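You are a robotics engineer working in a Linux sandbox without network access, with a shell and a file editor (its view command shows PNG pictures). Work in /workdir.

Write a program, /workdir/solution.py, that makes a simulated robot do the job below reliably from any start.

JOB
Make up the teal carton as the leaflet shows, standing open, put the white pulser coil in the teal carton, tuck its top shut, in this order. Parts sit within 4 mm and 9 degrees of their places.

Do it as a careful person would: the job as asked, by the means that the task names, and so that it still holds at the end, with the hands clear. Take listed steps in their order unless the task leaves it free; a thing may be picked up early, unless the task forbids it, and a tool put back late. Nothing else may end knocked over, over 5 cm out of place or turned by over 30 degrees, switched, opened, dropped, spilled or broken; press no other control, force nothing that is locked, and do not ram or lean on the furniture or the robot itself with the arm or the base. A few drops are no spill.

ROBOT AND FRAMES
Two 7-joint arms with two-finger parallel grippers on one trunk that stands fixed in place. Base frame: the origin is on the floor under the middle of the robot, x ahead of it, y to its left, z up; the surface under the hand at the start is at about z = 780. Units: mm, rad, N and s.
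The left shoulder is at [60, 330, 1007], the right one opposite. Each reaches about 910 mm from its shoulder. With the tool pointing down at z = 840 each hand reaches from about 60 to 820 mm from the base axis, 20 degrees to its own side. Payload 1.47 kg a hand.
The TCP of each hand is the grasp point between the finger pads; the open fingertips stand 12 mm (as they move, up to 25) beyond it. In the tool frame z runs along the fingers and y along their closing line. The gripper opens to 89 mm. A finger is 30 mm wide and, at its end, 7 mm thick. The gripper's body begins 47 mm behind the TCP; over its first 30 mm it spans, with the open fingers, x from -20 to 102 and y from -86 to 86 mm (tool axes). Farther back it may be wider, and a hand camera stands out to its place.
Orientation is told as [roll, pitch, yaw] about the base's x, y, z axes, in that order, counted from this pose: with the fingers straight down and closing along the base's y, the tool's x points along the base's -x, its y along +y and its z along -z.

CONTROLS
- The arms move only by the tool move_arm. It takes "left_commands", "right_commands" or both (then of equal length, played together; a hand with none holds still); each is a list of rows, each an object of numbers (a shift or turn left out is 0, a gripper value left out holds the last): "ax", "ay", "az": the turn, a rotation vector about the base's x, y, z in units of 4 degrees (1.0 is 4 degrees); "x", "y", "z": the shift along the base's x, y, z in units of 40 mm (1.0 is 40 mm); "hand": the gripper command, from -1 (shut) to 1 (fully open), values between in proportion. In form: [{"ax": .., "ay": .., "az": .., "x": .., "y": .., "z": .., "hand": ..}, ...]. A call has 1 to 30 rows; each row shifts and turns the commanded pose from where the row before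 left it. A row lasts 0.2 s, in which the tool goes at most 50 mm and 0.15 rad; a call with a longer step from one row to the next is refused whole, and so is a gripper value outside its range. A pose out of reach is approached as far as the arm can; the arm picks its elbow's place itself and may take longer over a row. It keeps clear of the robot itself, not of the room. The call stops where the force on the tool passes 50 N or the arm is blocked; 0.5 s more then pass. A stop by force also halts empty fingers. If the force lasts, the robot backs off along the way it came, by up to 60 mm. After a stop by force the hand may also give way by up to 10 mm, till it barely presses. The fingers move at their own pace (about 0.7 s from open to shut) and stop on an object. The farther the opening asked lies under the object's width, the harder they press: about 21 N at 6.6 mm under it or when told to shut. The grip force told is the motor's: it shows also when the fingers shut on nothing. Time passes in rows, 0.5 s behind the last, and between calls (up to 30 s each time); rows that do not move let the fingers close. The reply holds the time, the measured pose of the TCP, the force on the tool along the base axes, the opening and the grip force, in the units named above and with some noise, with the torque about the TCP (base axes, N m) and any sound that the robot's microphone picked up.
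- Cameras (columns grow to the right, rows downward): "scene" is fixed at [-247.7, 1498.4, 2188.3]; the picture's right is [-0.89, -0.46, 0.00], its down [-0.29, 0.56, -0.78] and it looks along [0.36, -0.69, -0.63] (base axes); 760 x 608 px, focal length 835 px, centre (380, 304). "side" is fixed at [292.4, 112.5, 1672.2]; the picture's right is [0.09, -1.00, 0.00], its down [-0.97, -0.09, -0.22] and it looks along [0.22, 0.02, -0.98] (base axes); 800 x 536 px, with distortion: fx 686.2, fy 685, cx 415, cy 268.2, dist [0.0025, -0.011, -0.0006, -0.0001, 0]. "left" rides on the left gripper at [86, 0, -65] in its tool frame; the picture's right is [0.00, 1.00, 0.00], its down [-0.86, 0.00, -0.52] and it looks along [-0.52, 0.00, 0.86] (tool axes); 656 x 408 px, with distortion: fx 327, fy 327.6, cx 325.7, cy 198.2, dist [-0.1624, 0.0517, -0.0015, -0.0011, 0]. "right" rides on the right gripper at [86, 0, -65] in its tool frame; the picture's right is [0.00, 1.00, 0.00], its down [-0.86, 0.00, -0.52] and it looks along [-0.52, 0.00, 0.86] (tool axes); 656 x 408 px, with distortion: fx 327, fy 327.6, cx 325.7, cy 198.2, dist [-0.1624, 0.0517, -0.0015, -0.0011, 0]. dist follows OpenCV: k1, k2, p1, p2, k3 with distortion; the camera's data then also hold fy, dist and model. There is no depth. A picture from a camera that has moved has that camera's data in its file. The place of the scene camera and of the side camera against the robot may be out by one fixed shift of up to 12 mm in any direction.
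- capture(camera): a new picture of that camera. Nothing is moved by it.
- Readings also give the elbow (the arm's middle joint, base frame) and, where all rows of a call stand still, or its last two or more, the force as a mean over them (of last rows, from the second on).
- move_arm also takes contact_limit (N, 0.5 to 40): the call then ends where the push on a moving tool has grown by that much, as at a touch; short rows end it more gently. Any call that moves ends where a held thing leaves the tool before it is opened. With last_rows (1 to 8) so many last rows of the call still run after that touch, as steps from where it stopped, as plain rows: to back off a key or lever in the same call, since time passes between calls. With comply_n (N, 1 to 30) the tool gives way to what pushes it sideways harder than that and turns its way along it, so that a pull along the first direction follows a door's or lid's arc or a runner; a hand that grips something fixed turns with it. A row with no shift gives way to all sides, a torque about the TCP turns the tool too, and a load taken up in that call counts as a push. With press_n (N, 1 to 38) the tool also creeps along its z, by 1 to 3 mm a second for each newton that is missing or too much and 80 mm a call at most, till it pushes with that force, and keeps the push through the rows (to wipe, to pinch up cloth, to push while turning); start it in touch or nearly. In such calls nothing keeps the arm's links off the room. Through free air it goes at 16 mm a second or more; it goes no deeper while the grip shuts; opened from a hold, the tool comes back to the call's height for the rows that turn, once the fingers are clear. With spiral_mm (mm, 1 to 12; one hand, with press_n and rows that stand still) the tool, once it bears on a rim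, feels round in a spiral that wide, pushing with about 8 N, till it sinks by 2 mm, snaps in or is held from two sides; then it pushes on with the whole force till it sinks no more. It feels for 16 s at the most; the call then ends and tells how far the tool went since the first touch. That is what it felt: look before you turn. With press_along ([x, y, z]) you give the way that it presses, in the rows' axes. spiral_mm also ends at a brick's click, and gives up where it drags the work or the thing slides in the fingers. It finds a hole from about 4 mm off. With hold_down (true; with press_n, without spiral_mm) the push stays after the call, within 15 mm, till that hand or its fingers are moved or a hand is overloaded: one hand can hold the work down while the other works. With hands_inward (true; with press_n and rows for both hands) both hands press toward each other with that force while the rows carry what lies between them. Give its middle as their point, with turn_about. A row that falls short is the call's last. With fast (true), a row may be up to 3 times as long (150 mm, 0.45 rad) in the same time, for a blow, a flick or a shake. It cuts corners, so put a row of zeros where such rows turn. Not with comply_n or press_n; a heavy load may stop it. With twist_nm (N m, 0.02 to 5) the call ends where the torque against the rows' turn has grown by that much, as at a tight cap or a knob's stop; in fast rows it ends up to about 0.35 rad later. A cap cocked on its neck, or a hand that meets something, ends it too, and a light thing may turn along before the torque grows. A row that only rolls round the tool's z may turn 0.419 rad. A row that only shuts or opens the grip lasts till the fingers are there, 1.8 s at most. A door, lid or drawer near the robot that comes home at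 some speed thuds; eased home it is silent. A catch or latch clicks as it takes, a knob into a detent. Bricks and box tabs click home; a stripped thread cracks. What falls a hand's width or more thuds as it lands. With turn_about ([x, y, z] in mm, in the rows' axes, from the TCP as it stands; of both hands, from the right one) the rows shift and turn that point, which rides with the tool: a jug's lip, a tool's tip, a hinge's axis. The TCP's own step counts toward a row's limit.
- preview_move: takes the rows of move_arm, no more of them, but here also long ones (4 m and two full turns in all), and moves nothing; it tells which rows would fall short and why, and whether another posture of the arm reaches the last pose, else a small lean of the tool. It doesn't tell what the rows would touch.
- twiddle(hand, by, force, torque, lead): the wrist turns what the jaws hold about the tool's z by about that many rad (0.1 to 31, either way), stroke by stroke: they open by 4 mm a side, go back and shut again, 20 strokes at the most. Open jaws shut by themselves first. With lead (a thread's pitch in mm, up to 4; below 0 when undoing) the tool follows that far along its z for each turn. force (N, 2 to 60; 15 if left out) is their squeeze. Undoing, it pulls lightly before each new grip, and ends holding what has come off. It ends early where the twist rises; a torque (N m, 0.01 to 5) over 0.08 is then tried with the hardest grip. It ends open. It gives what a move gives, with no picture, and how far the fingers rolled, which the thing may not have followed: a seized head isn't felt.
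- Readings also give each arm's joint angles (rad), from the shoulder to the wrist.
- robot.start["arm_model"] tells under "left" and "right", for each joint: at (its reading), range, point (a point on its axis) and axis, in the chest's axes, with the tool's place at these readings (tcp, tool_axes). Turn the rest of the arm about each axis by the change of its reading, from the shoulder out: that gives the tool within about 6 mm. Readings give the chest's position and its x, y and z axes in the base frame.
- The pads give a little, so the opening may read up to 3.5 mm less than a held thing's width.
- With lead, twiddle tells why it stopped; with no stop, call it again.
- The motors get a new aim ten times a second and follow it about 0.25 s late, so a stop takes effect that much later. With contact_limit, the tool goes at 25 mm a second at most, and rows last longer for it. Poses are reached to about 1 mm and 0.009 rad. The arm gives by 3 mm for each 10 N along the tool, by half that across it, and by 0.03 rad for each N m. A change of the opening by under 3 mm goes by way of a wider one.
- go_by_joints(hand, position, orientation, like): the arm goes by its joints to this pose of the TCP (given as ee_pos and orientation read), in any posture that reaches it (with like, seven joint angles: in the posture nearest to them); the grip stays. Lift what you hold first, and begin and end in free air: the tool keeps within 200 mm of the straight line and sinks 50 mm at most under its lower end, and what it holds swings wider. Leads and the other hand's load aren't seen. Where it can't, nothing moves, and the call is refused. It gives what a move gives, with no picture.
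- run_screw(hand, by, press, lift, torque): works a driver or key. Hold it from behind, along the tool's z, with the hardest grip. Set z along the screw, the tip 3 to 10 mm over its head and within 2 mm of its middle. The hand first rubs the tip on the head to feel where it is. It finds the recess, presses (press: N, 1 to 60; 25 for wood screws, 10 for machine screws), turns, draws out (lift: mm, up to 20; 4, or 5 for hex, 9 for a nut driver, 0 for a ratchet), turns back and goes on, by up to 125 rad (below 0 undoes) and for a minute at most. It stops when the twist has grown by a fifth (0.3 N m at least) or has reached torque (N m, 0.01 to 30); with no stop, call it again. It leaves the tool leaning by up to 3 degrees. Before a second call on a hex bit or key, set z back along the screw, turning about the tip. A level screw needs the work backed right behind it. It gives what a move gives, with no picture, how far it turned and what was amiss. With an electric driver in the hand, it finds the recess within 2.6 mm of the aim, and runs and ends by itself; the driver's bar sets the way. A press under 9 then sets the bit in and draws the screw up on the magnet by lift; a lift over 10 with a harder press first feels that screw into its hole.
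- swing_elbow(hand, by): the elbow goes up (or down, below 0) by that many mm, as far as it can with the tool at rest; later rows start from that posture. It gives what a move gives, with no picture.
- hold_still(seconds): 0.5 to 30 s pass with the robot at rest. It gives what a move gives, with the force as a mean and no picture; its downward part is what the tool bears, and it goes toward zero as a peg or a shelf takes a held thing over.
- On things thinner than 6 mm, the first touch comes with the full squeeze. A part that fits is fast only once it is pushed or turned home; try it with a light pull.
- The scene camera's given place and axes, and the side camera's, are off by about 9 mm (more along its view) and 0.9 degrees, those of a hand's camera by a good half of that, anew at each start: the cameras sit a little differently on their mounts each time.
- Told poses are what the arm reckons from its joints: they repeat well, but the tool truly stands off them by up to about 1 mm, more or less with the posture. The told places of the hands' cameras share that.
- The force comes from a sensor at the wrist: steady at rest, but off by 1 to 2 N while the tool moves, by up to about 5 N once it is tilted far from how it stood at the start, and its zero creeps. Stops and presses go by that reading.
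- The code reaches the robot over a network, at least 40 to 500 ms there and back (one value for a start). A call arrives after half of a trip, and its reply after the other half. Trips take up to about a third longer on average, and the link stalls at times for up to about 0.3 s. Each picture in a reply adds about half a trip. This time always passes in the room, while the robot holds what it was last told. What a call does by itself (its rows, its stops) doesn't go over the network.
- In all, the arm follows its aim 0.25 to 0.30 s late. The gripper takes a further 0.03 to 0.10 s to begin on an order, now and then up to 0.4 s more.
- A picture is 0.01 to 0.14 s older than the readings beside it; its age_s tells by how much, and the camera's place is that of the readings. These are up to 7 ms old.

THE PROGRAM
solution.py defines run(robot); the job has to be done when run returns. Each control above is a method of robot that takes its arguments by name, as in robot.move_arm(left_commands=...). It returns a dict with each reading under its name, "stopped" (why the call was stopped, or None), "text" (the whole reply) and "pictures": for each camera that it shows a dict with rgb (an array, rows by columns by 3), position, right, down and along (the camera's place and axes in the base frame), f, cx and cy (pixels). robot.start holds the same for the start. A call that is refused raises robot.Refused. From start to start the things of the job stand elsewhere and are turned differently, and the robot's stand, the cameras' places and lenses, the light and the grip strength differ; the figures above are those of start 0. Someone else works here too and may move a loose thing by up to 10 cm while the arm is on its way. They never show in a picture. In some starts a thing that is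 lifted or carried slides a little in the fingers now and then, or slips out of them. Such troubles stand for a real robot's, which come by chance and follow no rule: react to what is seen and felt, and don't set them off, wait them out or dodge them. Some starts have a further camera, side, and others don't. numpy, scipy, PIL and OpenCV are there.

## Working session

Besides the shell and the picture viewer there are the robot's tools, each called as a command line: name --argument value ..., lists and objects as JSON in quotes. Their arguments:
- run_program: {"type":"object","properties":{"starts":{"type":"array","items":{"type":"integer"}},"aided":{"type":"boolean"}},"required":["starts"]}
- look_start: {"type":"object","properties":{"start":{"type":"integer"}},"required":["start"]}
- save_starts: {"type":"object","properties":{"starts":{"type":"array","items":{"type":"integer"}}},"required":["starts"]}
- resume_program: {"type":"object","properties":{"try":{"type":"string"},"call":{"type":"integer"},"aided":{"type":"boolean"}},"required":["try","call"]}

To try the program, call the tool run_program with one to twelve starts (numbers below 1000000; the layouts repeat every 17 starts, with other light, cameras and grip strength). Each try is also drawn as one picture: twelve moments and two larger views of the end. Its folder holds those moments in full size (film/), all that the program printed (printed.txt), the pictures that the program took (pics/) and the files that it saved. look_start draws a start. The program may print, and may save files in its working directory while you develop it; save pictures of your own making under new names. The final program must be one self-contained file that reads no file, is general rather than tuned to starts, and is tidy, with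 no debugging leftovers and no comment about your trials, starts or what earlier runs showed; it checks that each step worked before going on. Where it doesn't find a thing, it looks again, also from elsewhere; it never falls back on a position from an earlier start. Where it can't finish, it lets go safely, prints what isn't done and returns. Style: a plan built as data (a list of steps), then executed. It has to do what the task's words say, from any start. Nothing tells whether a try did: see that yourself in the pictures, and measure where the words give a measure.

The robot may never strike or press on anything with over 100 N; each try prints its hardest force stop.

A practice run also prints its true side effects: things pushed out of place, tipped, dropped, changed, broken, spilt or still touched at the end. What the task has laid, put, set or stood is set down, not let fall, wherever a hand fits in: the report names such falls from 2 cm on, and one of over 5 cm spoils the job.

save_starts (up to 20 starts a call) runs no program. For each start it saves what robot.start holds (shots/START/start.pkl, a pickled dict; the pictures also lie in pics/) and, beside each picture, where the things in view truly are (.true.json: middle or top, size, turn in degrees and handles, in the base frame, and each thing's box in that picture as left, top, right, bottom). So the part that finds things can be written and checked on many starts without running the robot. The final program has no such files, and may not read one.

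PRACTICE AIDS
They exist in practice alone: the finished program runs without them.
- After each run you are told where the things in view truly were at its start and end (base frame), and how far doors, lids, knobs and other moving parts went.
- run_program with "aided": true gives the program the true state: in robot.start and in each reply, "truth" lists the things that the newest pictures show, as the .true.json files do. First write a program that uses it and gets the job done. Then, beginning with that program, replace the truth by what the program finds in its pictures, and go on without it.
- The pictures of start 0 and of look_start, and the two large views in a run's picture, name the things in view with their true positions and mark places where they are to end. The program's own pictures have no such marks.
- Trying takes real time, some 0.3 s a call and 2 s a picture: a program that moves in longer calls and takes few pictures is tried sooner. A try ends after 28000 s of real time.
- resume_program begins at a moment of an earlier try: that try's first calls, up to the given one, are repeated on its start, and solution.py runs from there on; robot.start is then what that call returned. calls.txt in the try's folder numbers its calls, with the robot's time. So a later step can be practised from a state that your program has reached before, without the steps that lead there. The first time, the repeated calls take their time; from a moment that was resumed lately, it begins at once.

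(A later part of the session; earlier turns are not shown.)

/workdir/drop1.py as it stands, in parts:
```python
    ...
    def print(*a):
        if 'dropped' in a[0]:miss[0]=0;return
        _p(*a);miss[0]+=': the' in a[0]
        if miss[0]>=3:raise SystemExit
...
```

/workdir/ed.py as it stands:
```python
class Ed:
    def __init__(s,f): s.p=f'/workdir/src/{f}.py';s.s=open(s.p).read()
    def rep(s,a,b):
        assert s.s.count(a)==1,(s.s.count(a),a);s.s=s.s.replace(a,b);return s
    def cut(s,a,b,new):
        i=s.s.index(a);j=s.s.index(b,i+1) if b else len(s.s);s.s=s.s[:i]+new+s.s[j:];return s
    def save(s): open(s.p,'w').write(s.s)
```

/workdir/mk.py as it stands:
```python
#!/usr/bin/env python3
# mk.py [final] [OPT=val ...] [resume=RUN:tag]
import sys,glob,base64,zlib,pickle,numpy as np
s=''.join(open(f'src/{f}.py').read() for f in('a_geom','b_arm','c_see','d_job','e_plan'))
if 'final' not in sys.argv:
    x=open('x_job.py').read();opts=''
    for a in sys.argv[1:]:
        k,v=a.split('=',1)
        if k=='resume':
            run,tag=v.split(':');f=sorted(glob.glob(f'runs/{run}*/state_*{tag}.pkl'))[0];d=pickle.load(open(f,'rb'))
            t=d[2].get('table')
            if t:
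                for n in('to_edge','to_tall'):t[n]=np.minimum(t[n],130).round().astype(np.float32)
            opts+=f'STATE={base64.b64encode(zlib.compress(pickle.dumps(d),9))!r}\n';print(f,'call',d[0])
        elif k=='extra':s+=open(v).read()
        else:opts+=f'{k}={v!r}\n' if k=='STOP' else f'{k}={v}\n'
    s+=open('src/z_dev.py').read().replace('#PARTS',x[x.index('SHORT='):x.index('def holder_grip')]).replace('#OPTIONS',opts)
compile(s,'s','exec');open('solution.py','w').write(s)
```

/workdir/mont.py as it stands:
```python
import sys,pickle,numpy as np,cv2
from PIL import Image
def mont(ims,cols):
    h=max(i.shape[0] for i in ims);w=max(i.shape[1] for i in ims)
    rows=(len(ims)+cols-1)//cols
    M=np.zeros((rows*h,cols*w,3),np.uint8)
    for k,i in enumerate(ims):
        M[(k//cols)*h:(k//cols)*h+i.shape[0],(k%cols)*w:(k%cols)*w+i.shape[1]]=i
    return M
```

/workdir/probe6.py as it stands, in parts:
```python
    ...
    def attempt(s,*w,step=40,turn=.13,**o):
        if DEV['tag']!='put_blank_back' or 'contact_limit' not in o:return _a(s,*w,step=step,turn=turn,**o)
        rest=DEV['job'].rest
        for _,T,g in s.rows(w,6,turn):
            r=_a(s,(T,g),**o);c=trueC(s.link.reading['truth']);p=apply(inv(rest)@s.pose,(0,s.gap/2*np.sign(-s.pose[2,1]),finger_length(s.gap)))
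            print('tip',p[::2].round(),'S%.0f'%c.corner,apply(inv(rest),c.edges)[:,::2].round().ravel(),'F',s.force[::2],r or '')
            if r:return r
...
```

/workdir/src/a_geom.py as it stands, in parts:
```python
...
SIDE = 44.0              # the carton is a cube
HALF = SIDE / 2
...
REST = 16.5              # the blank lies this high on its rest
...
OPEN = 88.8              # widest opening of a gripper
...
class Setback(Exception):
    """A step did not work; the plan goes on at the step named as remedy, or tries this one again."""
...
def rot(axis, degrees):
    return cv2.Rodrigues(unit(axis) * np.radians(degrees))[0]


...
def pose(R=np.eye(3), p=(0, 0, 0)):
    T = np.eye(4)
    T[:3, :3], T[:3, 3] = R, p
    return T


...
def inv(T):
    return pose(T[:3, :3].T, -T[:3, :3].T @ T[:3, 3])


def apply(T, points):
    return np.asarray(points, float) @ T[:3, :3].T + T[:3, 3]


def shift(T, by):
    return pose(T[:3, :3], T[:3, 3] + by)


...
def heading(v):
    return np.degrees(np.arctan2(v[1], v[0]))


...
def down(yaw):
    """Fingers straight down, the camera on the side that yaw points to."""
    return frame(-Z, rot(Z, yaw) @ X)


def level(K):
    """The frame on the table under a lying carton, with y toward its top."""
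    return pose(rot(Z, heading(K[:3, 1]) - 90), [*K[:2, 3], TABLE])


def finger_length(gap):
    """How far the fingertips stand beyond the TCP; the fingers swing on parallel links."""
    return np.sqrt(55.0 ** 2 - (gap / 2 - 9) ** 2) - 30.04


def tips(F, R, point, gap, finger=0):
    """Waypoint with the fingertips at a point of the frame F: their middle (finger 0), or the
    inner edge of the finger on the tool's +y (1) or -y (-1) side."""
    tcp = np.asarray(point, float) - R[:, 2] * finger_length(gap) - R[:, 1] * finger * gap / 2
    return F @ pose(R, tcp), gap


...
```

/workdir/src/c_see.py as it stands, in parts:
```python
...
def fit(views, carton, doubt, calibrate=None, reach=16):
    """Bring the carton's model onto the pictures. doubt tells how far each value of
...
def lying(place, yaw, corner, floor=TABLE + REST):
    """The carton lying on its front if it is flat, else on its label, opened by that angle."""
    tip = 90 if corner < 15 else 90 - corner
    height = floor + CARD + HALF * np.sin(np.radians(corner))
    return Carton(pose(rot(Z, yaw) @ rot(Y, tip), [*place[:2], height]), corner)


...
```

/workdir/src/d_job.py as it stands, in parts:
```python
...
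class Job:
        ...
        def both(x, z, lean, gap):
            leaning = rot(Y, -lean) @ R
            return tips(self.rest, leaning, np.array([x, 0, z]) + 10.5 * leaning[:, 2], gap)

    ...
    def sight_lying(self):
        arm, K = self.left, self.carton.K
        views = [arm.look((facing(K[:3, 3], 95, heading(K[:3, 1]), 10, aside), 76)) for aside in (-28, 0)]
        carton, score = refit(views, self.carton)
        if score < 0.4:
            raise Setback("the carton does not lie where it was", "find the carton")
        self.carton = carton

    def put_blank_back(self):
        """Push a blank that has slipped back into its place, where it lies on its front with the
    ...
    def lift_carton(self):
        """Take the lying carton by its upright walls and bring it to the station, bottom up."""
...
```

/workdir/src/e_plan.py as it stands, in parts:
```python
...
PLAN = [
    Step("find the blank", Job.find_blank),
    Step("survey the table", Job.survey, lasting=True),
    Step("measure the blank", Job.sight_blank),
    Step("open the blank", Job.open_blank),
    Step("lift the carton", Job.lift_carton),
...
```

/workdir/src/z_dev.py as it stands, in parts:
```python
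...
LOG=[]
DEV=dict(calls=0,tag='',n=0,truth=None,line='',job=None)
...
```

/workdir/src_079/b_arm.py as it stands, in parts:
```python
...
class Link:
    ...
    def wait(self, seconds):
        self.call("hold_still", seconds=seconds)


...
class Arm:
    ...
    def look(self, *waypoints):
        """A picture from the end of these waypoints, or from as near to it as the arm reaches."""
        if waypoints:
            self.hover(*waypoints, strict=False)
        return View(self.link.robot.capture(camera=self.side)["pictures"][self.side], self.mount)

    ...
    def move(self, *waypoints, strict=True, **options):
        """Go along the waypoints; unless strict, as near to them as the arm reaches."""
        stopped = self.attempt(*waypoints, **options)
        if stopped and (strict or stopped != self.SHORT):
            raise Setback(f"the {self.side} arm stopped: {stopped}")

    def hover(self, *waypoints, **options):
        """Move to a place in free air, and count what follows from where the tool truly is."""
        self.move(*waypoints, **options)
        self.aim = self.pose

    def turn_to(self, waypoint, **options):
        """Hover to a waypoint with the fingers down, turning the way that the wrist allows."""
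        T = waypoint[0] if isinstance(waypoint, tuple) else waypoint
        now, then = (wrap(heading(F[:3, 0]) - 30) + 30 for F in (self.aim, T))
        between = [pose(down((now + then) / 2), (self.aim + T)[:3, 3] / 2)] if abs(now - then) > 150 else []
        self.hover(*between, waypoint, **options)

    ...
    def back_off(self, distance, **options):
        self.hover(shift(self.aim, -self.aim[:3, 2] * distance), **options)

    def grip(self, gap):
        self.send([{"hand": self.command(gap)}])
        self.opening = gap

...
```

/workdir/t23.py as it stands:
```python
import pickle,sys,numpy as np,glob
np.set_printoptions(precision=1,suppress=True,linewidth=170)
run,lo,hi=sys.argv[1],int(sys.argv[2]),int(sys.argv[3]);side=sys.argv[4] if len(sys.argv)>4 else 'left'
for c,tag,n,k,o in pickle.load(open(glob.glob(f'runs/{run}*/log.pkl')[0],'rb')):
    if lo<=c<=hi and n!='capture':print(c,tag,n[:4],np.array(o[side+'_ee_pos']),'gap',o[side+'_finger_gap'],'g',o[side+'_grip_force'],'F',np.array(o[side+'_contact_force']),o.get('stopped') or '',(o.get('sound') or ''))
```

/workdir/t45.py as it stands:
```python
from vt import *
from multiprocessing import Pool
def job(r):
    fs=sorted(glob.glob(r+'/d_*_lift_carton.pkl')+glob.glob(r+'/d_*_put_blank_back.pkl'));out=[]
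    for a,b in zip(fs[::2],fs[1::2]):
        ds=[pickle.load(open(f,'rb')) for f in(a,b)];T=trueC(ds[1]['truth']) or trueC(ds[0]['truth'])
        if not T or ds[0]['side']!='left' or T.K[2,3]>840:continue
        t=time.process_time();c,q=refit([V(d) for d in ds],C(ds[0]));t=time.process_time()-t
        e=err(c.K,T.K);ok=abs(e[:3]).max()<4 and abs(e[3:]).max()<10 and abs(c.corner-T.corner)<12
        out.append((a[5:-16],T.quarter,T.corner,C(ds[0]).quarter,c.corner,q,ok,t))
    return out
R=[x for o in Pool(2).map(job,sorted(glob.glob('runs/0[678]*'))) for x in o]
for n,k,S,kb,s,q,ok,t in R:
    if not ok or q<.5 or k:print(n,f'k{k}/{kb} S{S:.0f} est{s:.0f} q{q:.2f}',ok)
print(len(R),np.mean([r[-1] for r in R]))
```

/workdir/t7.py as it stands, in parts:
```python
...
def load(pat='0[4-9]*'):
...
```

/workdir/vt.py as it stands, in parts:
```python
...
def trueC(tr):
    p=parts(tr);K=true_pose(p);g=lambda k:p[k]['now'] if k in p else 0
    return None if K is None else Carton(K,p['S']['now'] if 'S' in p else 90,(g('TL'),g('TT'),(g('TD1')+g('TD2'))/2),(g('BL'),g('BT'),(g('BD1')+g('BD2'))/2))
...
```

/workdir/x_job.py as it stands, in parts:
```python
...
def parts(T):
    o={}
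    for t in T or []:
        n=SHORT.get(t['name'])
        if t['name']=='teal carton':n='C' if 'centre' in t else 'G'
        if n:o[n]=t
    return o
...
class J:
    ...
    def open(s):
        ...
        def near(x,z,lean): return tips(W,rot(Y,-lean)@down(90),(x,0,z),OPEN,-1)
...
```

resume_program --try "079_start43" --call 41 --aided true

```text
start 43: the program ran to its end; ended at 219 s after 98 calls; force stops 0; side effects: none; picture: runs/085_start43/film.png
truly, at the start (base frame, mm): white pulser coil middle [530.0, 56.0, 790.0], turned 94.0 degrees; teal carton top [571.0, 212.0, 819.0], turned 171.0 degrees; back box flap middle [565.0, -194.0, 915.0], turned to -18.0 degrees (shut 90.0, open -18.0); left box flap middle [456.0, -280.0, 912.0], turned to -18.0 degrees (shut 90.0, open -18.0); sealed carton middle [495.0, -233.0, 850.0], turned 0.0 degrees; sealed carton middle [542.0, -233.0, 850.0], turned 0.0 degrees; sealed carton middle [588.0, -233.0, 850.0], turned 0.0 degrees; sealed carton middle [495.0, -280.0, 850.0], turned 0.0 degrees; sealed carton middle [542.0, -280.0, 850.0], turned 0.0 degrees; top tuck middle [542.0, 311.0, 802.0], turned to 0.0 degrees (shut 90.0, open 0.0); sealed carton middle [635.0, -233.0, 850.0], turned 0.0 degrees; top lid middle [538.0, 283.0, 802.0], turned to 0.0 degrees (shut 90.0, open 0.0); sealed carton middle [588.0, -280.0, 850.0], turned 0.0 degrees; carton panel middle [531.0, 239.0, 802.0], turned to 6.0 degrees (shut 0.0, open 90.0); sealed carton middle [495.0, -326.0, 850.0], turned 0.0 degrees; side panel middle [531.0, 239.0, 799.0], turned to 6.0 degrees (shut 0.0, open 90.0)
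truly, at the end (base frame, mm): teal carton middle [623.0, 220.0, 781.0], turned 167.0 degrees; white pulser coil middle [530.0, 56.0, 790.0], turned 94.0 degrees; teal carton top [619.0, 201.0, 804.0], turned 167.0 degrees; carton panel middle [588.0, 229.0, 806.0], turned to 33.6 degrees (shut 0.0, open 90.0); top lid middle [598.0, 272.0, 803.0], turned to 4.4 degrees (shut 90.0, open 0.0); carton panel middle [627.0, 219.0, 794.0], turned to 33.6 degrees (shut 0.0, open 90.0); side panel middle [584.0, 229.0, 793.0], turned to 33.6 degrees (shut 0.0, open 90.0); bottom label-side dust flap middle [576.0, 198.0, 794.0], turned to -0.0 degrees (shut 90.0, open 0.0); bottom far-side dust flap middle [621.0, 188.0, 794.0], turned to 0.0 degrees (shut 90.0, open 0.0); top far-side dust flap middle [634.0, 251.0, 794.0], turned to 0.0 degrees (shut 90.0, open 0.0); top tuck middle [604.0, 299.0, 801.0], turned to 0.1 degrees (shut 90.0, open 0.0); bottom lid middle [614.0, 177.0, 781.0], turned to -2.1 degrees (shut 90.0, open 0.0); blank rest middle [536.0, 239.0, 789.0], turned -99.0 degrees; bottom tuck middle [608.0, 150.0, 780.0], turned to -0.0 degrees (shut 90.0, open 0.0); left box flap middle [456.0, -280.0, 912.0], turned to -18.0 degrees (shut 90.0, open -18.0); carton leaflet middle [744.0, 62.0, 913.0], turned -92.0 degrees
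truly, parts that move: back box flap turns from 90 (shut) to -18 (open) degrees: -18 at the start, -18 to -18 on the way, -18 at the end; left box flap turns from 90 (shut) to -18 (open) degrees: -18 at the start, -18 to -18 on the way, -18 at the end; top tuck turns from 90 (shut) to 0 (open) degrees: 0 at the start, 0 to 0.1 on the way, 0.1 at the end; top lid turns from 90 (shut) to 0 (open) degrees: 0 at the start, 0 to 4.4 on the way, 4.4 at the end; carton panel turns from 0 (shut) to 90 (open) degrees: 6 at the start, 6 to 6 on the way, 6 at the end; side panel turns from 0 (shut) to 90 (open) degrees: 6 at the start, 6 to 55.7 on the way, 33.6 at the end; carton panel turns from 0 (shut) to 90 (open) degrees: 20.6 at the start, 20.6 to 20.6 on the way, 20.6 at the end; carton panel turns from 0 (shut) to 90 (open) degrees: 20.6 at the start, 20.6 to 20.6 on the way, 20.6 at the end
41 lift_carton: edges [[-4,17],[81,31]]S22 [[-3,17],[82,32]]S21
lift the carton: the carton has folded flat again
47 put_blank_back: edges [[-18,17],[64,39]]S33 [[-18,17],[64,40]]S31 refit 0.71 k3 S31 tilt-0 [0,0,0,0,1,0] edges [[-11,39],[71,16]]S30 [[-11,39],[71,17]]S31 refit 0.69 k3 S32 tilt-0 [1,0,0,0,0,1] edges [[-34,40],[47,16]]S33 [[-34,40],[48,17]]S32
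84 lift_carton: edges [[-29,17],[48,45]]S42 [[-29,17],[48,45]]S41
lift the carton: the carton has folded flat again
90 put_blank_back: refit 0.71 k3 S34 tilt-2 [-1,1,-2,1,1,0] edges [[13,28],[93,2]]S33 [[14,26],[95,1]]S34
put the blank back: the flat carton has fallen off its rest
100 find_carton: short [597. 219. 983.] 46 [ 10. -55. -14.] [0.5 1.1 0.3 0.4 0.2 1.5 1.7] short [532. 244. 968.] 166 [ 74. -81.   2.] [0.5 1.2 0.3 0.3 0.2 1.5 1.6] locate 0.74 k3 S34 tilt-2 [0,-1,1,0,-1,0] short [ 606.  163. 1000.] -56 [ -2.  -1. -21.] [0.5 1.1 0.3 0.4 0.2 1.5 1.6]
112 lift_carton: refit 0.69 k3 S34 tilt-2 [0,0,0,0,0,1] edges [[14,26],[95,1]]S34 [[14,26],[95,1]]S34
lift the carton: the carton has folded flat again
put the blank back: the flat carton has fallen off its rest
120 find_carton: short [599. 218. 983.] 45 [ 11. -57. -14.] [0.5 1.2 0.3 0.3 0.2 1.5 1.7] short [534. 243. 968.] 165 [ 75. -82.   1.] [0.5 1.1 0.3 0.4 0.2 1.5 1.6] locate 0.74 k3 S34 tilt-2 [-1,-1,1,0,-1,0] short [ 609.  161. 1000.] -58 [ -1.  -0. -27.] [0.5 1.1 0.3 0.4 0.2 1.5 1.7]
132 lift_carton: refit 0.69 k3 S34 tilt-2 [0,0,0,0,0,1] edges [[14,26],[95,1]]S34 [[14,26],[95,1]]S34
lift the carton: the carton has folded flat again
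Not done: lift the carton, square the carton, crease the bottom tuck, fold the bottom dust flaps, tuck the bottom shut, turn the carton over, crease the top tuck, lay the top lid back, widen the opening, stand the carton, pick up the coil, put the coil in, steady the carton, fold the top dust flaps, tuck the top shut, let go
calls 139 t 219
```

```bash
cd /workdir && python3 t23.py 085 70 86 | cut -c1-140; python3 - <<'EOF'
from vt import *
rest=pickle.load(open(glob.glob('runs/085_start43/state_*lift_carton.pkl')[0],'rb'))[2]['rest']
for f in sorted(glob.glob('runs/085_start43/d_00*')):
    d=pickle.load(open(f,'rb'));T=trueC(d['truth']);p=parts(d['truth'])
    if T is None: continue
    print(f[18:30],'S%.0f'%T.corner,apply(inv(rest),T.edges)[:,::2].ravel(),apply(inv(rest),p['rest']['centre']) if 'rest' in p else '')
for c,tag,n,k,o in pickle.load(open('runs/085_start43/log.pkl','rb')):
    if 72<=c<=80 and n=='move_arm':
        T=inv(rest)@pose(Rotation.from_euler('xyz',o['left_orientation']).as_matrix()@down(180),o['left_ee_pos']);g=o['left_finger_gap']
        print(c,apply(T,[(0,-g/2,finger_length(g)),(0,g/2,finger_length(g))])[:,::2].ravel())
EOF
```

```text
70 put_blank_back move [556.2 227.6 906.5] gap 76.0 g 0.0 F [ 0.3 -0.1 -0.1]  
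72 open_blank move [563.6 234.6 850.6] gap 88.9 g 0.0 F [ 0.1 -0.1  0. ]  
74 open_blank move [555.8 235.5 818.8] gap 88.9 g 0.0 F [ 0.3 -0.2 -0.7]  
76 open_blank move [563.2 234.9 808.8] gap 88.9 g 0.0 F [ 0.2 -0.3 -0.7]  
77 open_blank move [565.3 234.6 813.7] gap 39.4 g 5.8 F [0.7 1.  8.1]  
78 open_blank move [568.7 234.3 820.5] gap 36.3 g 0.1 F [ 0.3 -0.4  0.4] stopped in row 4 (left hand): the held thing left the tool; the com
79 open_blank move [573.9 232.3 849.8] gap 36.7 g 0.0 F [ 0.3 -0.2 -0.5]  
80 open_blank move [563.6 232.7 846.5] gap 36.7 g 0.1 F [ 0.1 -0.3 -0.3]  
81 open_blank hold [563.4 233.  846. ] gap 36.7 g 0.1 F [ 0.2 -0.1 -0.3]  
82 open_blank move [563.7 233.5 828.5] gap 78.4 g 0.1 F [ 0.3 -0.1 -0.4]  
83 open_blank hold [563.7 233.6 828.5] gap 75.7 g 0.1 F [ 0.2  0.  -0.3]  
84 open_blank move [563.5 233.9 873.3] gap 75.7 g 0.1 F [ 0.4 -0.1 -0.6]  
85 lift_carton move [520.4 230.4 905.4] gap 75.7 g 0.1 F [ 0.  -0.1 -0.3]  
_0043_lift_c S21 [-3.3 17.  81.9 32.3] [3.9 0.2 9. ]
_0045_lift_c S21 [-3.3 17.  81.9 32.3] [3.9 0.2 9. ]
_0053_put_bl S31 [-17.9  16.8  63.7  39.8] [3.9 0.2 9. ]
_0055_put_bl S31 [-17.9  16.9  63.7  39.8] [3.9 0.2 9. ]
_0061_put_bl S31 [-10.9  39.2  70.9  16.8] [3.9 0.2 9. ]
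_0063_put_bl S31 [-10.9  39.2  70.9  16.8] [3.9 0.2 9. ]
_0069_put_bl S32 [-33.7  40.5  47.5  17.1] [3.9 0.2 9. ]
_0071_put_bl S32 [-33.7  40.5  47.5  17.1] [3.9 0.2 9. ]
_0073_open_b S32 [-33.7  40.5  47.5  17.1] [3.9 0.2 9. ]
_0075_open_b S32 [-33.7  40.5  47.5  17.1] [3.9 0.2 9. ]
_0086_lift_c S41 [-29.2  16.7  48.2  45.2] [-16.5   1.    9. ]
_0088_lift_c S41 [-29.2  16.7  48.3  45.3] [-16.5   1.    9. ]
_0096_put_bl S34 [14.2 25.6 94.6  1.4] [-16.5   1.    9. ]
_0098_put_bl S34 [14.2 25.6 94.6  1.4] [-16.5   1.    9. ]
72 [-33.3  60.   55.5  57.2]
74 [-41.1  27.9  47.7  25.6]
76 [-35.   29.5  50.4   5. ]
77 [-12.3  16.   25.7   5.4]
78 [-7.5 22.2 27.4 12.3]
79 [ 4.3 45.1 41.  46.2]
80 [ 3.7 37.3 37.8 50.9]
```

```bash
cd /workdir && cat > e7.py <<'EOF'
from ed import Ed
e=Ed('d_job')
e.rep('''        edge, deep = np.linalg.norm(far - near) / 2, 13 - max(slope, 0) / 4
        push = np.clip(4.5 - apply(inv(self.rest), blank.K[:3, 3])[0], 1.5, 15)
''','''        edge, deep = np.linalg.norm(far - near) / 2, 13 if blank.flat else np.clip(thick - 4, 6, 11)
        push = np.clip((4.5 if blank.flat else 15) - apply(inv(self.rest), blank.K[:3, 3])[0], 1.5, 18)
''').rep('''"find the blank" if blank.corner < 9 else''','''"find the blank" if blank.flat else''')
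e.cut('        arm.grip(37)\n','        if arm.gap > 80:','''        if blank.flat:                 # the grip stalls till the hand rises
            arm.grip(37)
            rises = [shift(arm.aim, D[:3, :3] @ by) for by in ((0, 0, 3), (0, 0, 7), (8, 0, 39 - thick / 2))]
            arm.attempt(*rises, both(24, 58, 2, 37), step=45)
        else:
            arm.grip(78)
            arm.attempt(both(17, 37, 0, 78), step=3, turn=0.06)
            arm.attempt(both(19, 45, 0, 67), both(21, 51, 0, 56), both(23, 55, 1, 46), both(24, 58, 2, 37), step=10)
''')
e.rep('''            (x, y, z), raised, by = far, near[2] > REST + 2.5, 0
''','''            (x, y, z), raised, by = far, near[2] > REST + 2.5, 0
            home = 46 if self.carton.flat else 58
''').rep('if raised and x < 50:','if raised and x < home + 4:').rep('by = 46 - x if raised','by = home - x if raised').save()
Ed('c_see').rep('''    @property
    def upright(self):''','''    @property
    def flat(self):
        return self.corner < 13

    @property
    def upright(self):''').rep('''    tip = 90 if corner < 15 else 90 - corner
''','''    tip = 90 if corner < 13 else 90 - corner
''').save()
EOF
python3 e7.py; ./mk.py resume=079_start43:lift_carton STOP=square
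```

```text
runs/079_start43/state_0041_lift_carton.pkl call 41
```

resume_program --try "079_start43" --call 41 --aided true

```text
start 43: the program ran to its end; ended at 216 s after 96 calls; force stops 0; side effects: teal carton is still touched; teal carton  back is still touched; picture: runs/086_start43/film.png
truly, at the start (base frame, mm): white pulser coil middle [530.0, 56.0, 790.0], turned 94.0 degrees; teal carton top [571.0, 212.0, 819.0], turned 171.0 degrees; back box flap middle [565.0, -194.0, 915.0], turned to -18.0 degrees (shut 90.0, open -18.0); left box flap middle [456.0, -280.0, 912.0], turned to -18.0 degrees (shut 90.0, open -18.0); sealed carton middle [495.0, -233.0, 850.0], turned 0.0 degrees; sealed carton middle [542.0, -233.0, 850.0], turned 0.0 degrees; sealed carton middle [588.0, -233.0, 850.0], turned 0.0 degrees; sealed carton middle [495.0, -280.0, 850.0], turned 0.0 degrees; sealed carton middle [542.0, -280.0, 850.0], turned 0.0 degrees; top tuck middle [542.0, 311.0, 802.0], turned to 0.0 degrees (shut 90.0, open 0.0); sealed carton middle [635.0, -233.0, 850.0], turned 0.0 degrees; top lid middle [538.0, 283.0, 802.0], turned to 0.0 degrees (shut 90.0, open 0.0); sealed carton middle [588.0, -280.0, 850.0], turned 0.0 degrees; carton panel middle [531.0, 239.0, 802.0], turned to 6.0 degrees (shut 0.0, open 90.0); sealed carton middle [495.0, -326.0, 850.0], turned 0.0 degrees; side panel middle [531.0, 239.0, 799.0], turned to 6.0 degrees (shut 0.0, open 90.0)
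truly, at the end (base frame, mm): teal carton middle [542.0, 33.0, 948.0], turned -67.0 degrees; white pulser coil middle [530.0, 56.0, 790.0], turned 94.0 degrees; teal carton top [521.0, 25.0, 968.0], turned -67.0 degrees; carton panel middle [512.0, 45.0, 947.0], turned to 90.5 degrees (shut 0.0, open 90.0); carton panel middle [500.0, 16.0, 947.0], turned to 90.4 degrees (shut 0.0, open 90.0); bottom far-side dust flap middle [514.0, 44.0, 979.0], turned to 15.6 degrees (shut 90.0, open 0.0); top far-side dust flap middle [512.0, 44.0, 915.0], turned to 0.0 degrees (shut 90.0, open 0.0); side panel middle [530.0, 4.0, 948.0], turned to 90.5 degrees (shut 0.0, open 90.0); bottom label-side dust flap middle [528.0, 5.0, 981.0], turned to 0.3 degrees (shut 90.0, open 0.0); top label-side dust flap middle [531.0, 4.0, 916.0], turned to -0.1 degrees (shut 90.0, open 0.0); top lid middle [502.0, 16.0, 903.0], turned to 2.3 degrees (shut 90.0, open 0.0); bottom lid middle [542.0, 35.0, 992.0], turned to -2.3 degrees (shut 90.0, open 0.0); bottom tuck middle [542.0, 36.0, 1020.0], turned to -0.0 degrees (shut 90.0, open 0.0); top tuck middle [503.0, 15.0, 875.0], turned to 0.1 degrees (shut 90.0, open 0.0); carton leaflet middle [744.0, 62.0, 913.0], turned -92.0 degrees; back box flap middle [565.0, -194.0, 915.0], turned to -18.0 degrees (shut 90.0, open -18.0)
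truly, parts that move: back box flap turns from 90 (shut) to -18 (open) degrees: -18 at the start, -18 to -18 on the way, -18 at the end; left box flap turns from 90 (shut) to -18 (open) degrees: -18 at the start, -18 to -18 on the way, -18 at the end; top tuck turns from 90 (shut) to 0 (open) degrees: 0 at the start, 0 to 0.1 on the way, 0.1 at the end; top lid turns from 90 (shut) to 0 (open) degrees: 0 at the start, 0 to 2.4 on the way, 2.3 at the end; carton panel turns from 0 (shut) to 90 (open) degrees: 6 at the start, 6 to 6 on the way, 6 at the end; side panel turns from 0 (shut) to 90 (open) degrees: 6 at the start, 6 to 131.6 on the way, 90.5 at the end; carton panel turns from 0 (shut) to 90 (open) degrees: 20.6 at the start, 20.6 to 20.6 on the way, 20.6 at the end; carton panel turns from 0 (shut) to 90 (open) degrees: 20.6 at the start, 20.6 to 20.6 on the way, 20.6 at the end
41 lift_carton: edges [[-4,17],[81,31]]S22 [[-3,17],[82,32]]S21
lift the carton: the carton has folded flat again
47 put_blank_back: edges [[-19,16],[62,39]]S32 [[-19,17],[62,40]]S31 refit 0.71 k3 S31 tilt-0 [0,0,0,0,1,0] edges [[-13,40],[69,16]]S31 [[-13,40],[69,17]]S31 refit 0.69 k3 S32 tilt-0 [1,0,0,0,0,0] edges [[-22,40],[59,16]]S33 [[-22,41],[59,17]]S32
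85 lift_carton: edges [[-34,18],[52,30]]S20 [[-34,17],[52,31]]S18
lift the carton: the carton has folded flat again
91 put_blank_back: refit 0.70 k3 S20 tilt0 [0,0,0,0,1,0] edges [[-31,32],[54,16]]S19 [[-31,32],[54,17]]S20
calls 137 t 216
```

```bash
cd /workdir && cat > t47.py <<'EOF'
from vt import *
r=glob.glob(f'runs/{sys.argv[1]}*')[0];rest=pickle.load(open(sorted(glob.glob(r+'/state_*lift_carton.pkl'))[0],'rb'))[2]['rest']
for c,tag,n,k,o in pickle.load(open(r+'/log.pkl','rb')):
    if int(sys.argv[2])<=c<=int(sys.argv[3]) and n=='move_arm' and tag=='open_blank':
        T=inv(rest)@pose(Rotation.from_euler('xyz',o['left_orientation']).as_matrix()@down(180),o['left_ee_pos']);g=o['left_finger_gap']
        print(c,apply(T,[(0,-g/2,finger_length(g)),(0,g/2,finger_length(g))])[:,::2].ravel(),'gap',g,o['left_grip_force'],np.array(o['left_contact_force'])[::2],(o['stopped'] or '')[11:50],o.get('dev',''))
EOF
python3 t47.py 086 70 120; python3 - <<'EOF'
from ed import Ed
Ed('z_dev').rep("""{a:b for a,b in o.items() if a not in('pictures','truth')}))""","""{a:b for a,b in o.items() if a not in('pictures','truth')}))
            if DEV['tag']=='open_blank' and o.get('truth') and trueC(o['truth']):T=trueC(o['truth']);LOG[-1][4]['dev']='S%.0f %s'%(T.corner,apply(inv(DEV['job'].rest),T.edges)[:,::2].ravel().round())""").save()
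EOF
```

```text
72 [-20.1  61.   68.8  58.8] gap 88.9 0.1 [ 0.4 -0.2]  
74 [-29.4  30.6  59.4  27.4] gap 88.9 0.0 [ 0.3 -0.3]  
76 [-25.1  29.9  60.1   4.7] gap 88.9 0.0 [ 0.4 -0.3]  
77 [-21.   30.4  57.7   7.7] gap 81.9 12.2 [-0.9  7.8]  
78 [-23.   25.2  54.   19.1] gap 77.2 0.1 [ 0.1 -0.4] row 5 (left hand): the held thing left  
79 [-21.3  26.6  55.9  26.4] gap 77.2 0.0 [ 0.4 -0.5]  
80 [ 6.2 47.7 43.3 49. ] gap 37.1 0.0 [ 0.2 -0.2]  
81 [ 6.  38.7 40.4 52.5] gap 37.1 0.0 [ 0.  -0.6]  
83 [-24.2  34.4  51.5  34.4] gap 75.7 0.1 [ 0.4 -0.7]  
85 [-24.1  78.   51.6  78. ] gap 75.7 0.1 [ 0.1 -0.8]  
100 [-32.1  52.4  56.2  59.1] gap 88.5 0.1 [ 0.4 -0.2]  
102 [-35.9  20.8  52.3  28.2] gap 88.5 0.1 [ 0.2 -0.5]  
104 [-29.1  19.1  58.1   3.9] gap 88.5 0.1 [ 0.3 -0.5]  
105 [-25.2  21.8  57.1   7.9] gap 83.5 15.6 [-1.4  7.8]  
106 [-21.8  25.4  56.2  25.4] gap 78.0 0.6 [ 0.2 -0.3] row 6 (left hand): the held thing left  
107 [-21.8  26.1  55.8  26.1] gap 77.6 0.0 [ 0.2 -0.6]  
108 [ 6.6 47.1 43.7 48.5] gap 37.1 0.4 [ 0.1 -0.7]  
109 [ 5.1 37.7 39.5 51.6] gap 37.1 0.6 [ 0.2 -0.7]  
111 [-24.5  33.9  51.5  34.1] gap 76.0 0.0 [ 0.3 -0.4]  
113 [-23.9  78.8  52.1  79. ] gap 76.0 0.1 [ 0.4 -0.7]  
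```

```bash
cd /workdir && cat > e8.py <<'EOF'
from ed import Ed
e=Ed('d_job')
e.cut('    def open_blank(self):','    def sight_lying','''    def astray(self):
        """How far the blank has to go along the rest, so that a finger gets behind its lower edge."""
        near, far = apply(inv(self.rest), self.carton.edges)
        return -8 - near[0] if near[2] < far[2] - 1 else (44 if self.carton.flat else 53) - far[0]

    def open_blank(self):
        """Squeeze the blank by its folded edges and bend it past square, so that it stays open."""
        arm, R, blank = self.left, down(90), self.carton
        near, far = apply(inv(level(blank.K)), blank.edges)
        slope, edge = heading((far - near)[::2]), np.linalg.norm(far - near) / 2
        fresh = blank.flat and near[2] > far[2] - 1    # it lies as it came, over the rest's rib
        way = 1 if fresh or slope > 0 else -1          # toward the robot or away from it
        D = level(blank.K) @ pose(rot(Y, -slope), (REST + HALF * np.sin(np.radians(blank.corner))) * Z)
        deep, steep = 13 if fresh else 8, 15 if blank.flat else 9
        push = np.clip(self.astray() + (4.5 if fresh else 2), 1.5, 9)

        def near_finger(out, z, lean):
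            return tips(D, rot(Y, -lean) @ R, (-edge - out, 0, z), OPEN, -1)

        def both(x, z, lean, gap):
            leaning = rot(Y, -way * lean) @ R
            return tips(self.rest, leaning, np.array([BLOCK + way * (x - BLOCK), 0, z]) + 10.5 * leaning[:, 2], gap)

        arm.hover(near_finger(7, 70, steep), near_finger(5, 19, steep))
        for last in (False, True):
            seen, share = fit([arm.look()], blank, (1, 4, 4, 3, 1, 1, 3, 3))
            if share < 0.4 or np.linalg.norm((seen.K - blank.K)[:3, 3]) > 4:
                raise Setback("the flat carton has moved", "find the blank" if fresh else "find the carton")
            if not last:
                arm.move(near_finger(3.5, -deep, steep), step=5, contact_limit=3)
        gripping = near_finger(-push, -min(deep, 11), 0.5)
        arm.move(near_finger(-push, -deep, steep), near_finger(-push, -deep, deep / 2), gripping,
                 step=5, turn=0.03, contact_limit=6)
        if fresh:                      # the grip stalls till the hand rises
            arm.grip(37)
            rises = [shift(arm.aim, D[:3, :3] @ by) for by in ((0, 0, 3), (0, 0, 7), (8, 0, 36.7))]
            arm.attempt(*rises, both(24, 58, 2, 37), step=45)
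            arm.attempt(both(22, 57, 12, 37), both(18.8, 54.6, 22, 37), step=10)
        else:                          # its lowest corner stays on the rest's block
            halves = np.radians(np.linspace(max(blank.corner + 12, 44), 130, 8)) / 2
            arm.attempt(*[both(36 - 17 * np.sin(half), 19 + 40 * np.sin(half), 22, 2 * SIDE * np.cos(half))
                          for half in halves], step=2.5, turn=0.05)
        if arm.gap > 80:
            arm.move(gripping[0], step=10, contact_limit=3)
            arm.grip(OPEN)
            arm.back_off(50, step=10)
            raise Setback("the flat carton does not open", "find the blank")
        self.link.wait(1)
        arm.move(both(19, 50, 22, 48), both(17, 46, 20, 58), both(14, 44, 12, 68), both(14, 44, 0, 76),
                 step=10, turn=0.05)
        self.link.wait(1)
        self.carton = lying(arm.aim[:3, 3], heading(self.rest[:3, 0]), 90)
        arm.hover(shift(arm.aim, 45 * Z))

''')
e.cut('    def put_blank_back(self):','    def lift_carton','''    def put_blank_back(self):
        """Push a blank that has slipped to where it can be gripped. Only its edges are touched:
        squashed flat, it would not open any more."""
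        def stroke(R, gap, finger, *stops):
            return [tips(self.rest, R, (x, 0, z), gap, finger) for x, z in stops]

        arm = self.left
        for _ in range(5):
            near, far = apply(inv(self.rest), self.carton.edges)
            by = self.astray()
            if abs(far[1]) > 25 or near[0] < -65 or far[2] < 10:
                raise Setback("the flat carton has fallen off its rest", "find the carton")
            if abs(by) < 3.5:
                return "open the blank"
            if by > 0:                 # with a finger on either side of the rest
                x = near[0] - 15
                path = stroke(down(0), 52, 0, (x - 10, 80), (x - 8, 30), (x - 8, 5), (x + by, 5), (x + by - 5, 5))
            else:
                x, touch = far[0], max(far[0] + by - 0.18 * (far[2] - 12), 45.5)
                path = stroke(rot(Y, 10) @ down(90), OPEN, 1,
                              (x - 12, 85), (x + 3, 40), (x + 3, 12), (touch, 12), (x + by + 5, 12))
            arm.turn_to(path[0])
            arm.hover(path[1], step=20)
            arm.attempt(*path[2:], step=3, contact_limit=3)
            arm.hover(shift(arm.aim, 70 * Z), step=15)
            self.carton = replace(self.carton, K=shift(self.carton.K, by * self.rest[:3, 0]))
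            self.sight_lying()
        raise Setback("the flat carton does not go back into its place")

''').save()
Ed('a_geom').rep('''REST = 16.5              # the blank lies this high on its rest
''','''REST, BLOCK = 16.5, 23.0  # the blank lies this high on its rest; the middle of the rest's block
''').save()
EOF
python3 e8.py; ./mk.py resume=079_start43:lift_carton STOP=lift_carton2; cat > probe7.py <<'EOF'


def hook():
    i=[s.name for s in PLAN].index("square the carton")
    def stop(job):raise SystemExit
    PLAN[i]=PLAN[i]._replace(action=stop)
EOF
./mk.py resume=079_start43:lift_carton extra=probe7.py
```

```text
runs/079_start43/state_0041_lift_carton.pkl call 41
runs/079_start43/state_0041_lift_carton.pkl call 41
```

resume_program --try "079_start43" --call 41 --aided true

```text
start 43: the program ran to its end; ended at 163 s after 58 calls; force stops 0; side effects: teal carton  side is still touched; teal carton  flap a is still touched; teal carton  side b is still touched; picture: runs/087_start43/film.png
truly, at the start (base frame, mm): white pulser coil middle [530.0, 56.0, 790.0], turned 94.0 degrees; teal carton top [571.0, 212.0, 819.0], turned 171.0 degrees; back box flap middle [565.0, -194.0, 915.0], turned to -18.0 degrees (shut 90.0, open -18.0); left box flap middle [456.0, -280.0, 912.0], turned to -18.0 degrees (shut 90.0, open -18.0); sealed carton middle [495.0, -233.0, 850.0], turned 0.0 degrees; sealed carton middle [542.0, -233.0, 850.0], turned 0.0 degrees; sealed carton middle [588.0, -233.0, 850.0], turned 0.0 degrees; sealed carton middle [495.0, -280.0, 850.0], turned 0.0 degrees; sealed carton middle [542.0, -280.0, 850.0], turned 0.0 degrees; top tuck middle [542.0, 311.0, 802.0], turned to 0.0 degrees (shut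 90.0, open 0.0); sealed carton middle [635.0, -233.0, 850.0], turned 0.0 degrees; top lid middle [538.0, 283.0, 802.0], turned to 0.0 degrees (shut 90.0, open 0.0); sealed carton middle [588.0, -280.0, 850.0], turned 0.0 degrees; carton panel middle [531.0, 239.0, 802.0], turned to 6.0 degrees (shut 0.0, open 90.0); sealed carton middle [495.0, -326.0, 850.0], turned 0.0 degrees; side panel middle [531.0, 239.0, 799.0], turned to 6.0 degrees (shut 0.0, open 90.0)
truly, at the end (base frame, mm): teal carton middle [530.0, 7.0, 959.0], turned -157.0 degrees; white pulser coil middle [530.0, 56.0, 790.0], turned 94.0 degrees; teal carton top [521.0, 27.0, 979.0], turned -157.0 degrees; carton panel middle [512.0, 48.0, 958.0], turned to 90.0 degrees (shut 0.0, open 90.0); side panel middle [500.0, 18.0, 959.0], turned to 90.0 degrees (shut 0.0, open 90.0); carton panel middle [541.0, 36.0, 959.0], turned to 89.9 degrees (shut 0.0, open 90.0); top lid middle [513.0, 47.0, 914.0], turned to 2.8 degrees (shut 90.0, open 0.0); top label-side dust flap middle [502.0, 18.0, 926.0], turned to 9.2 degrees (shut 90.0, open 0.0); bottom label-side dust flap middle [500.0, 19.0, 991.0], turned to -0.0 degrees (shut 90.0, open 0.0); bottom far-side dust flap middle [542.0, 35.0, 991.0], turned to 0.0 degrees (shut 90.0, open 0.0); top tuck middle [513.0, 45.0, 886.0], turned to 0.1 degrees (shut 90.0, open 0.0); bottom lid middle [530.0, 6.0, 1003.0], turned to -1.8 degrees (shut 90.0, open 0.0); bottom tuck middle [530.0, 5.0, 1031.0], turned to -0.0 degrees (shut 90.0, open 0.0); left box flap middle [456.0, -280.0, 912.0], turned to -18.0 degrees (shut 90.0, open -18.0); carton leaflet middle [744.0, 62.0, 913.0], turned -92.0 degrees; back box flap middle [565.0, -194.0, 915.0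], turned to -18.0 degrees (shut 90.0, open -18.0)
truly, parts that move: back box flap turns from 90 (shut) to -18 (open) degrees: -18 at the start, -18 to -18 on the way, -18 at the end; left box flap turns from 90 (shut) to -18 (open) degrees: -18 at the start, -18 to -18 on the way, -18 at the end; top tuck turns from 90 (shut) to 0 (open) degrees: 0 at the start, 0 to 0.1 on the way, 0.1 at the end; top lid turns from 90 (shut) to 0 (open) degrees: 0 at the start, 0 to 2.8 on the way, 2.8 at the end; carton panel turns from 0 (shut) to 90 (open) degrees: 6 at the start, 6 to 6 on the way, 6 at the end; side panel turns from 0 (shut) to 90 (open) degrees: 6 at the start, 6 to 132.7 on the way, 90 at the end; carton panel turns from 0 (shut) to 90 (open) degrees: 20.6 at the start, 20.6 to 20.6 on the way, 20.6 at the end; carton panel turns from 0 (shut) to 90 (open) degrees: 20.6 at the start, 20.6 to 20.6 on the way, 20.6 at the end
41 lift_carton: edges [[-4,17],[81,32]]S24 [[-3,17],[82,32]]S21
lift the carton: the carton has folded flat again
47 put_blank_back: edges [[-7,17],[77,35]]S27 [[-7,17],[77,35]]S25
65 lift_carton: refit 0.72 k3 S32 tilt0 [0,0,0,0,1,0] edges [[-4,40],[77,16]]S32 [[-4,40],[77,17]]S32
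lift the carton: the carton has folded flat again
71 put_blank_back: refit 0.69 k3 S33 tilt-0 [1,-1,0,0,1,0] edges [[-26,41],[54,16]]S33 [[-27,41],[54,17]]S33
90 lift_carton: refit 0.69 k3 S102 tilt0 [0,0,0,0,1,0]
calls 99 t 163
```

```bash
cd /workdir && ls && wc -l src/*.py && python3 t47.py 087 54 66
```

```text
crop.py
drop1.py
dv.py
e1.py
e2.py
e3.py
e4.py
e5.py
e6.py
e7.py
e8.py
ed.py
exp.py
kin.py
lay.py
lib.py
mk.py
mk.sh
mont.py
mounts.pkl
p1.py
p2.py
p3.py
p4.py
p5.py
p6.py
p7.py
p8.py
p9.py
pics
probe.py
probe2.py
probe3.py
probe4.py
probe5.py
probe6.py
probe7.py
pv.py
reach.py
rp.sh
runs
s1.py
s2.py
s3.py
shots
slip1.py
solution.py
src
src_054
src_060
src_075
src_079
start0
t1.py
t10.py
t11.py
t12.py
t13.py
t14.py
t15.py
t16.py
t17.py
t18.py
t19.py
t2.py
t20.py
t21.py
t22.py
t23.py
t24.py
t25.py
t26.py
t27.py
t28.py
t29.py
t3.py
t30.py
t31.py
t32.py
t33.py
t34.py
t35.py
t36.py
t37.py
t38.py
t39.py
t4.py
t40.py
t41.py
t42.py
t43.py
t44.py
t45.py
t46.py
t47.py
t5.py
t6.py
t7.py
t8.py
t9.py
v
vt.py
x_job.py
  127 src/a_geom.py
  163 src/b_arm.py
  475 src/c_see.py
  739 src/d_job.py
   67 src/e_plan.py
  124 src/z_dev.py
 1695 total
56 [-14.6  35.   68.5  66.6] gap 88.9 0.0 [0. 0.]  S25 [-7. 17. 77. 35.]
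58 [-8.4 10.  74.  42.1] gap 88.5 0.1 [0.4 0.4]  S25 [-7. 16. 77. 35.]
60 [-4.  10.6 82.7 30.2] gap 88.9 0.1 [ 0.2 -0.1]  S28 [-4. 17. 79. 38.]
61 [ 7.1 39.1 41.7 53.3] gap 37.4 0.2 [ 0.2 -0.1]  S38 [ 4. 50. 77. 12.]
63 [-25.3  34.2  50.7  34.8] gap 76.0 0.0 [ 0.3 -0.1]  S32 [-4. 40. 77. 17.]
65 [-24.5  78.3  51.5  78.9] gap 76.0 0.1 [ 0.4 -0.6]  S32 [-4. 40. 77. 17.]
```

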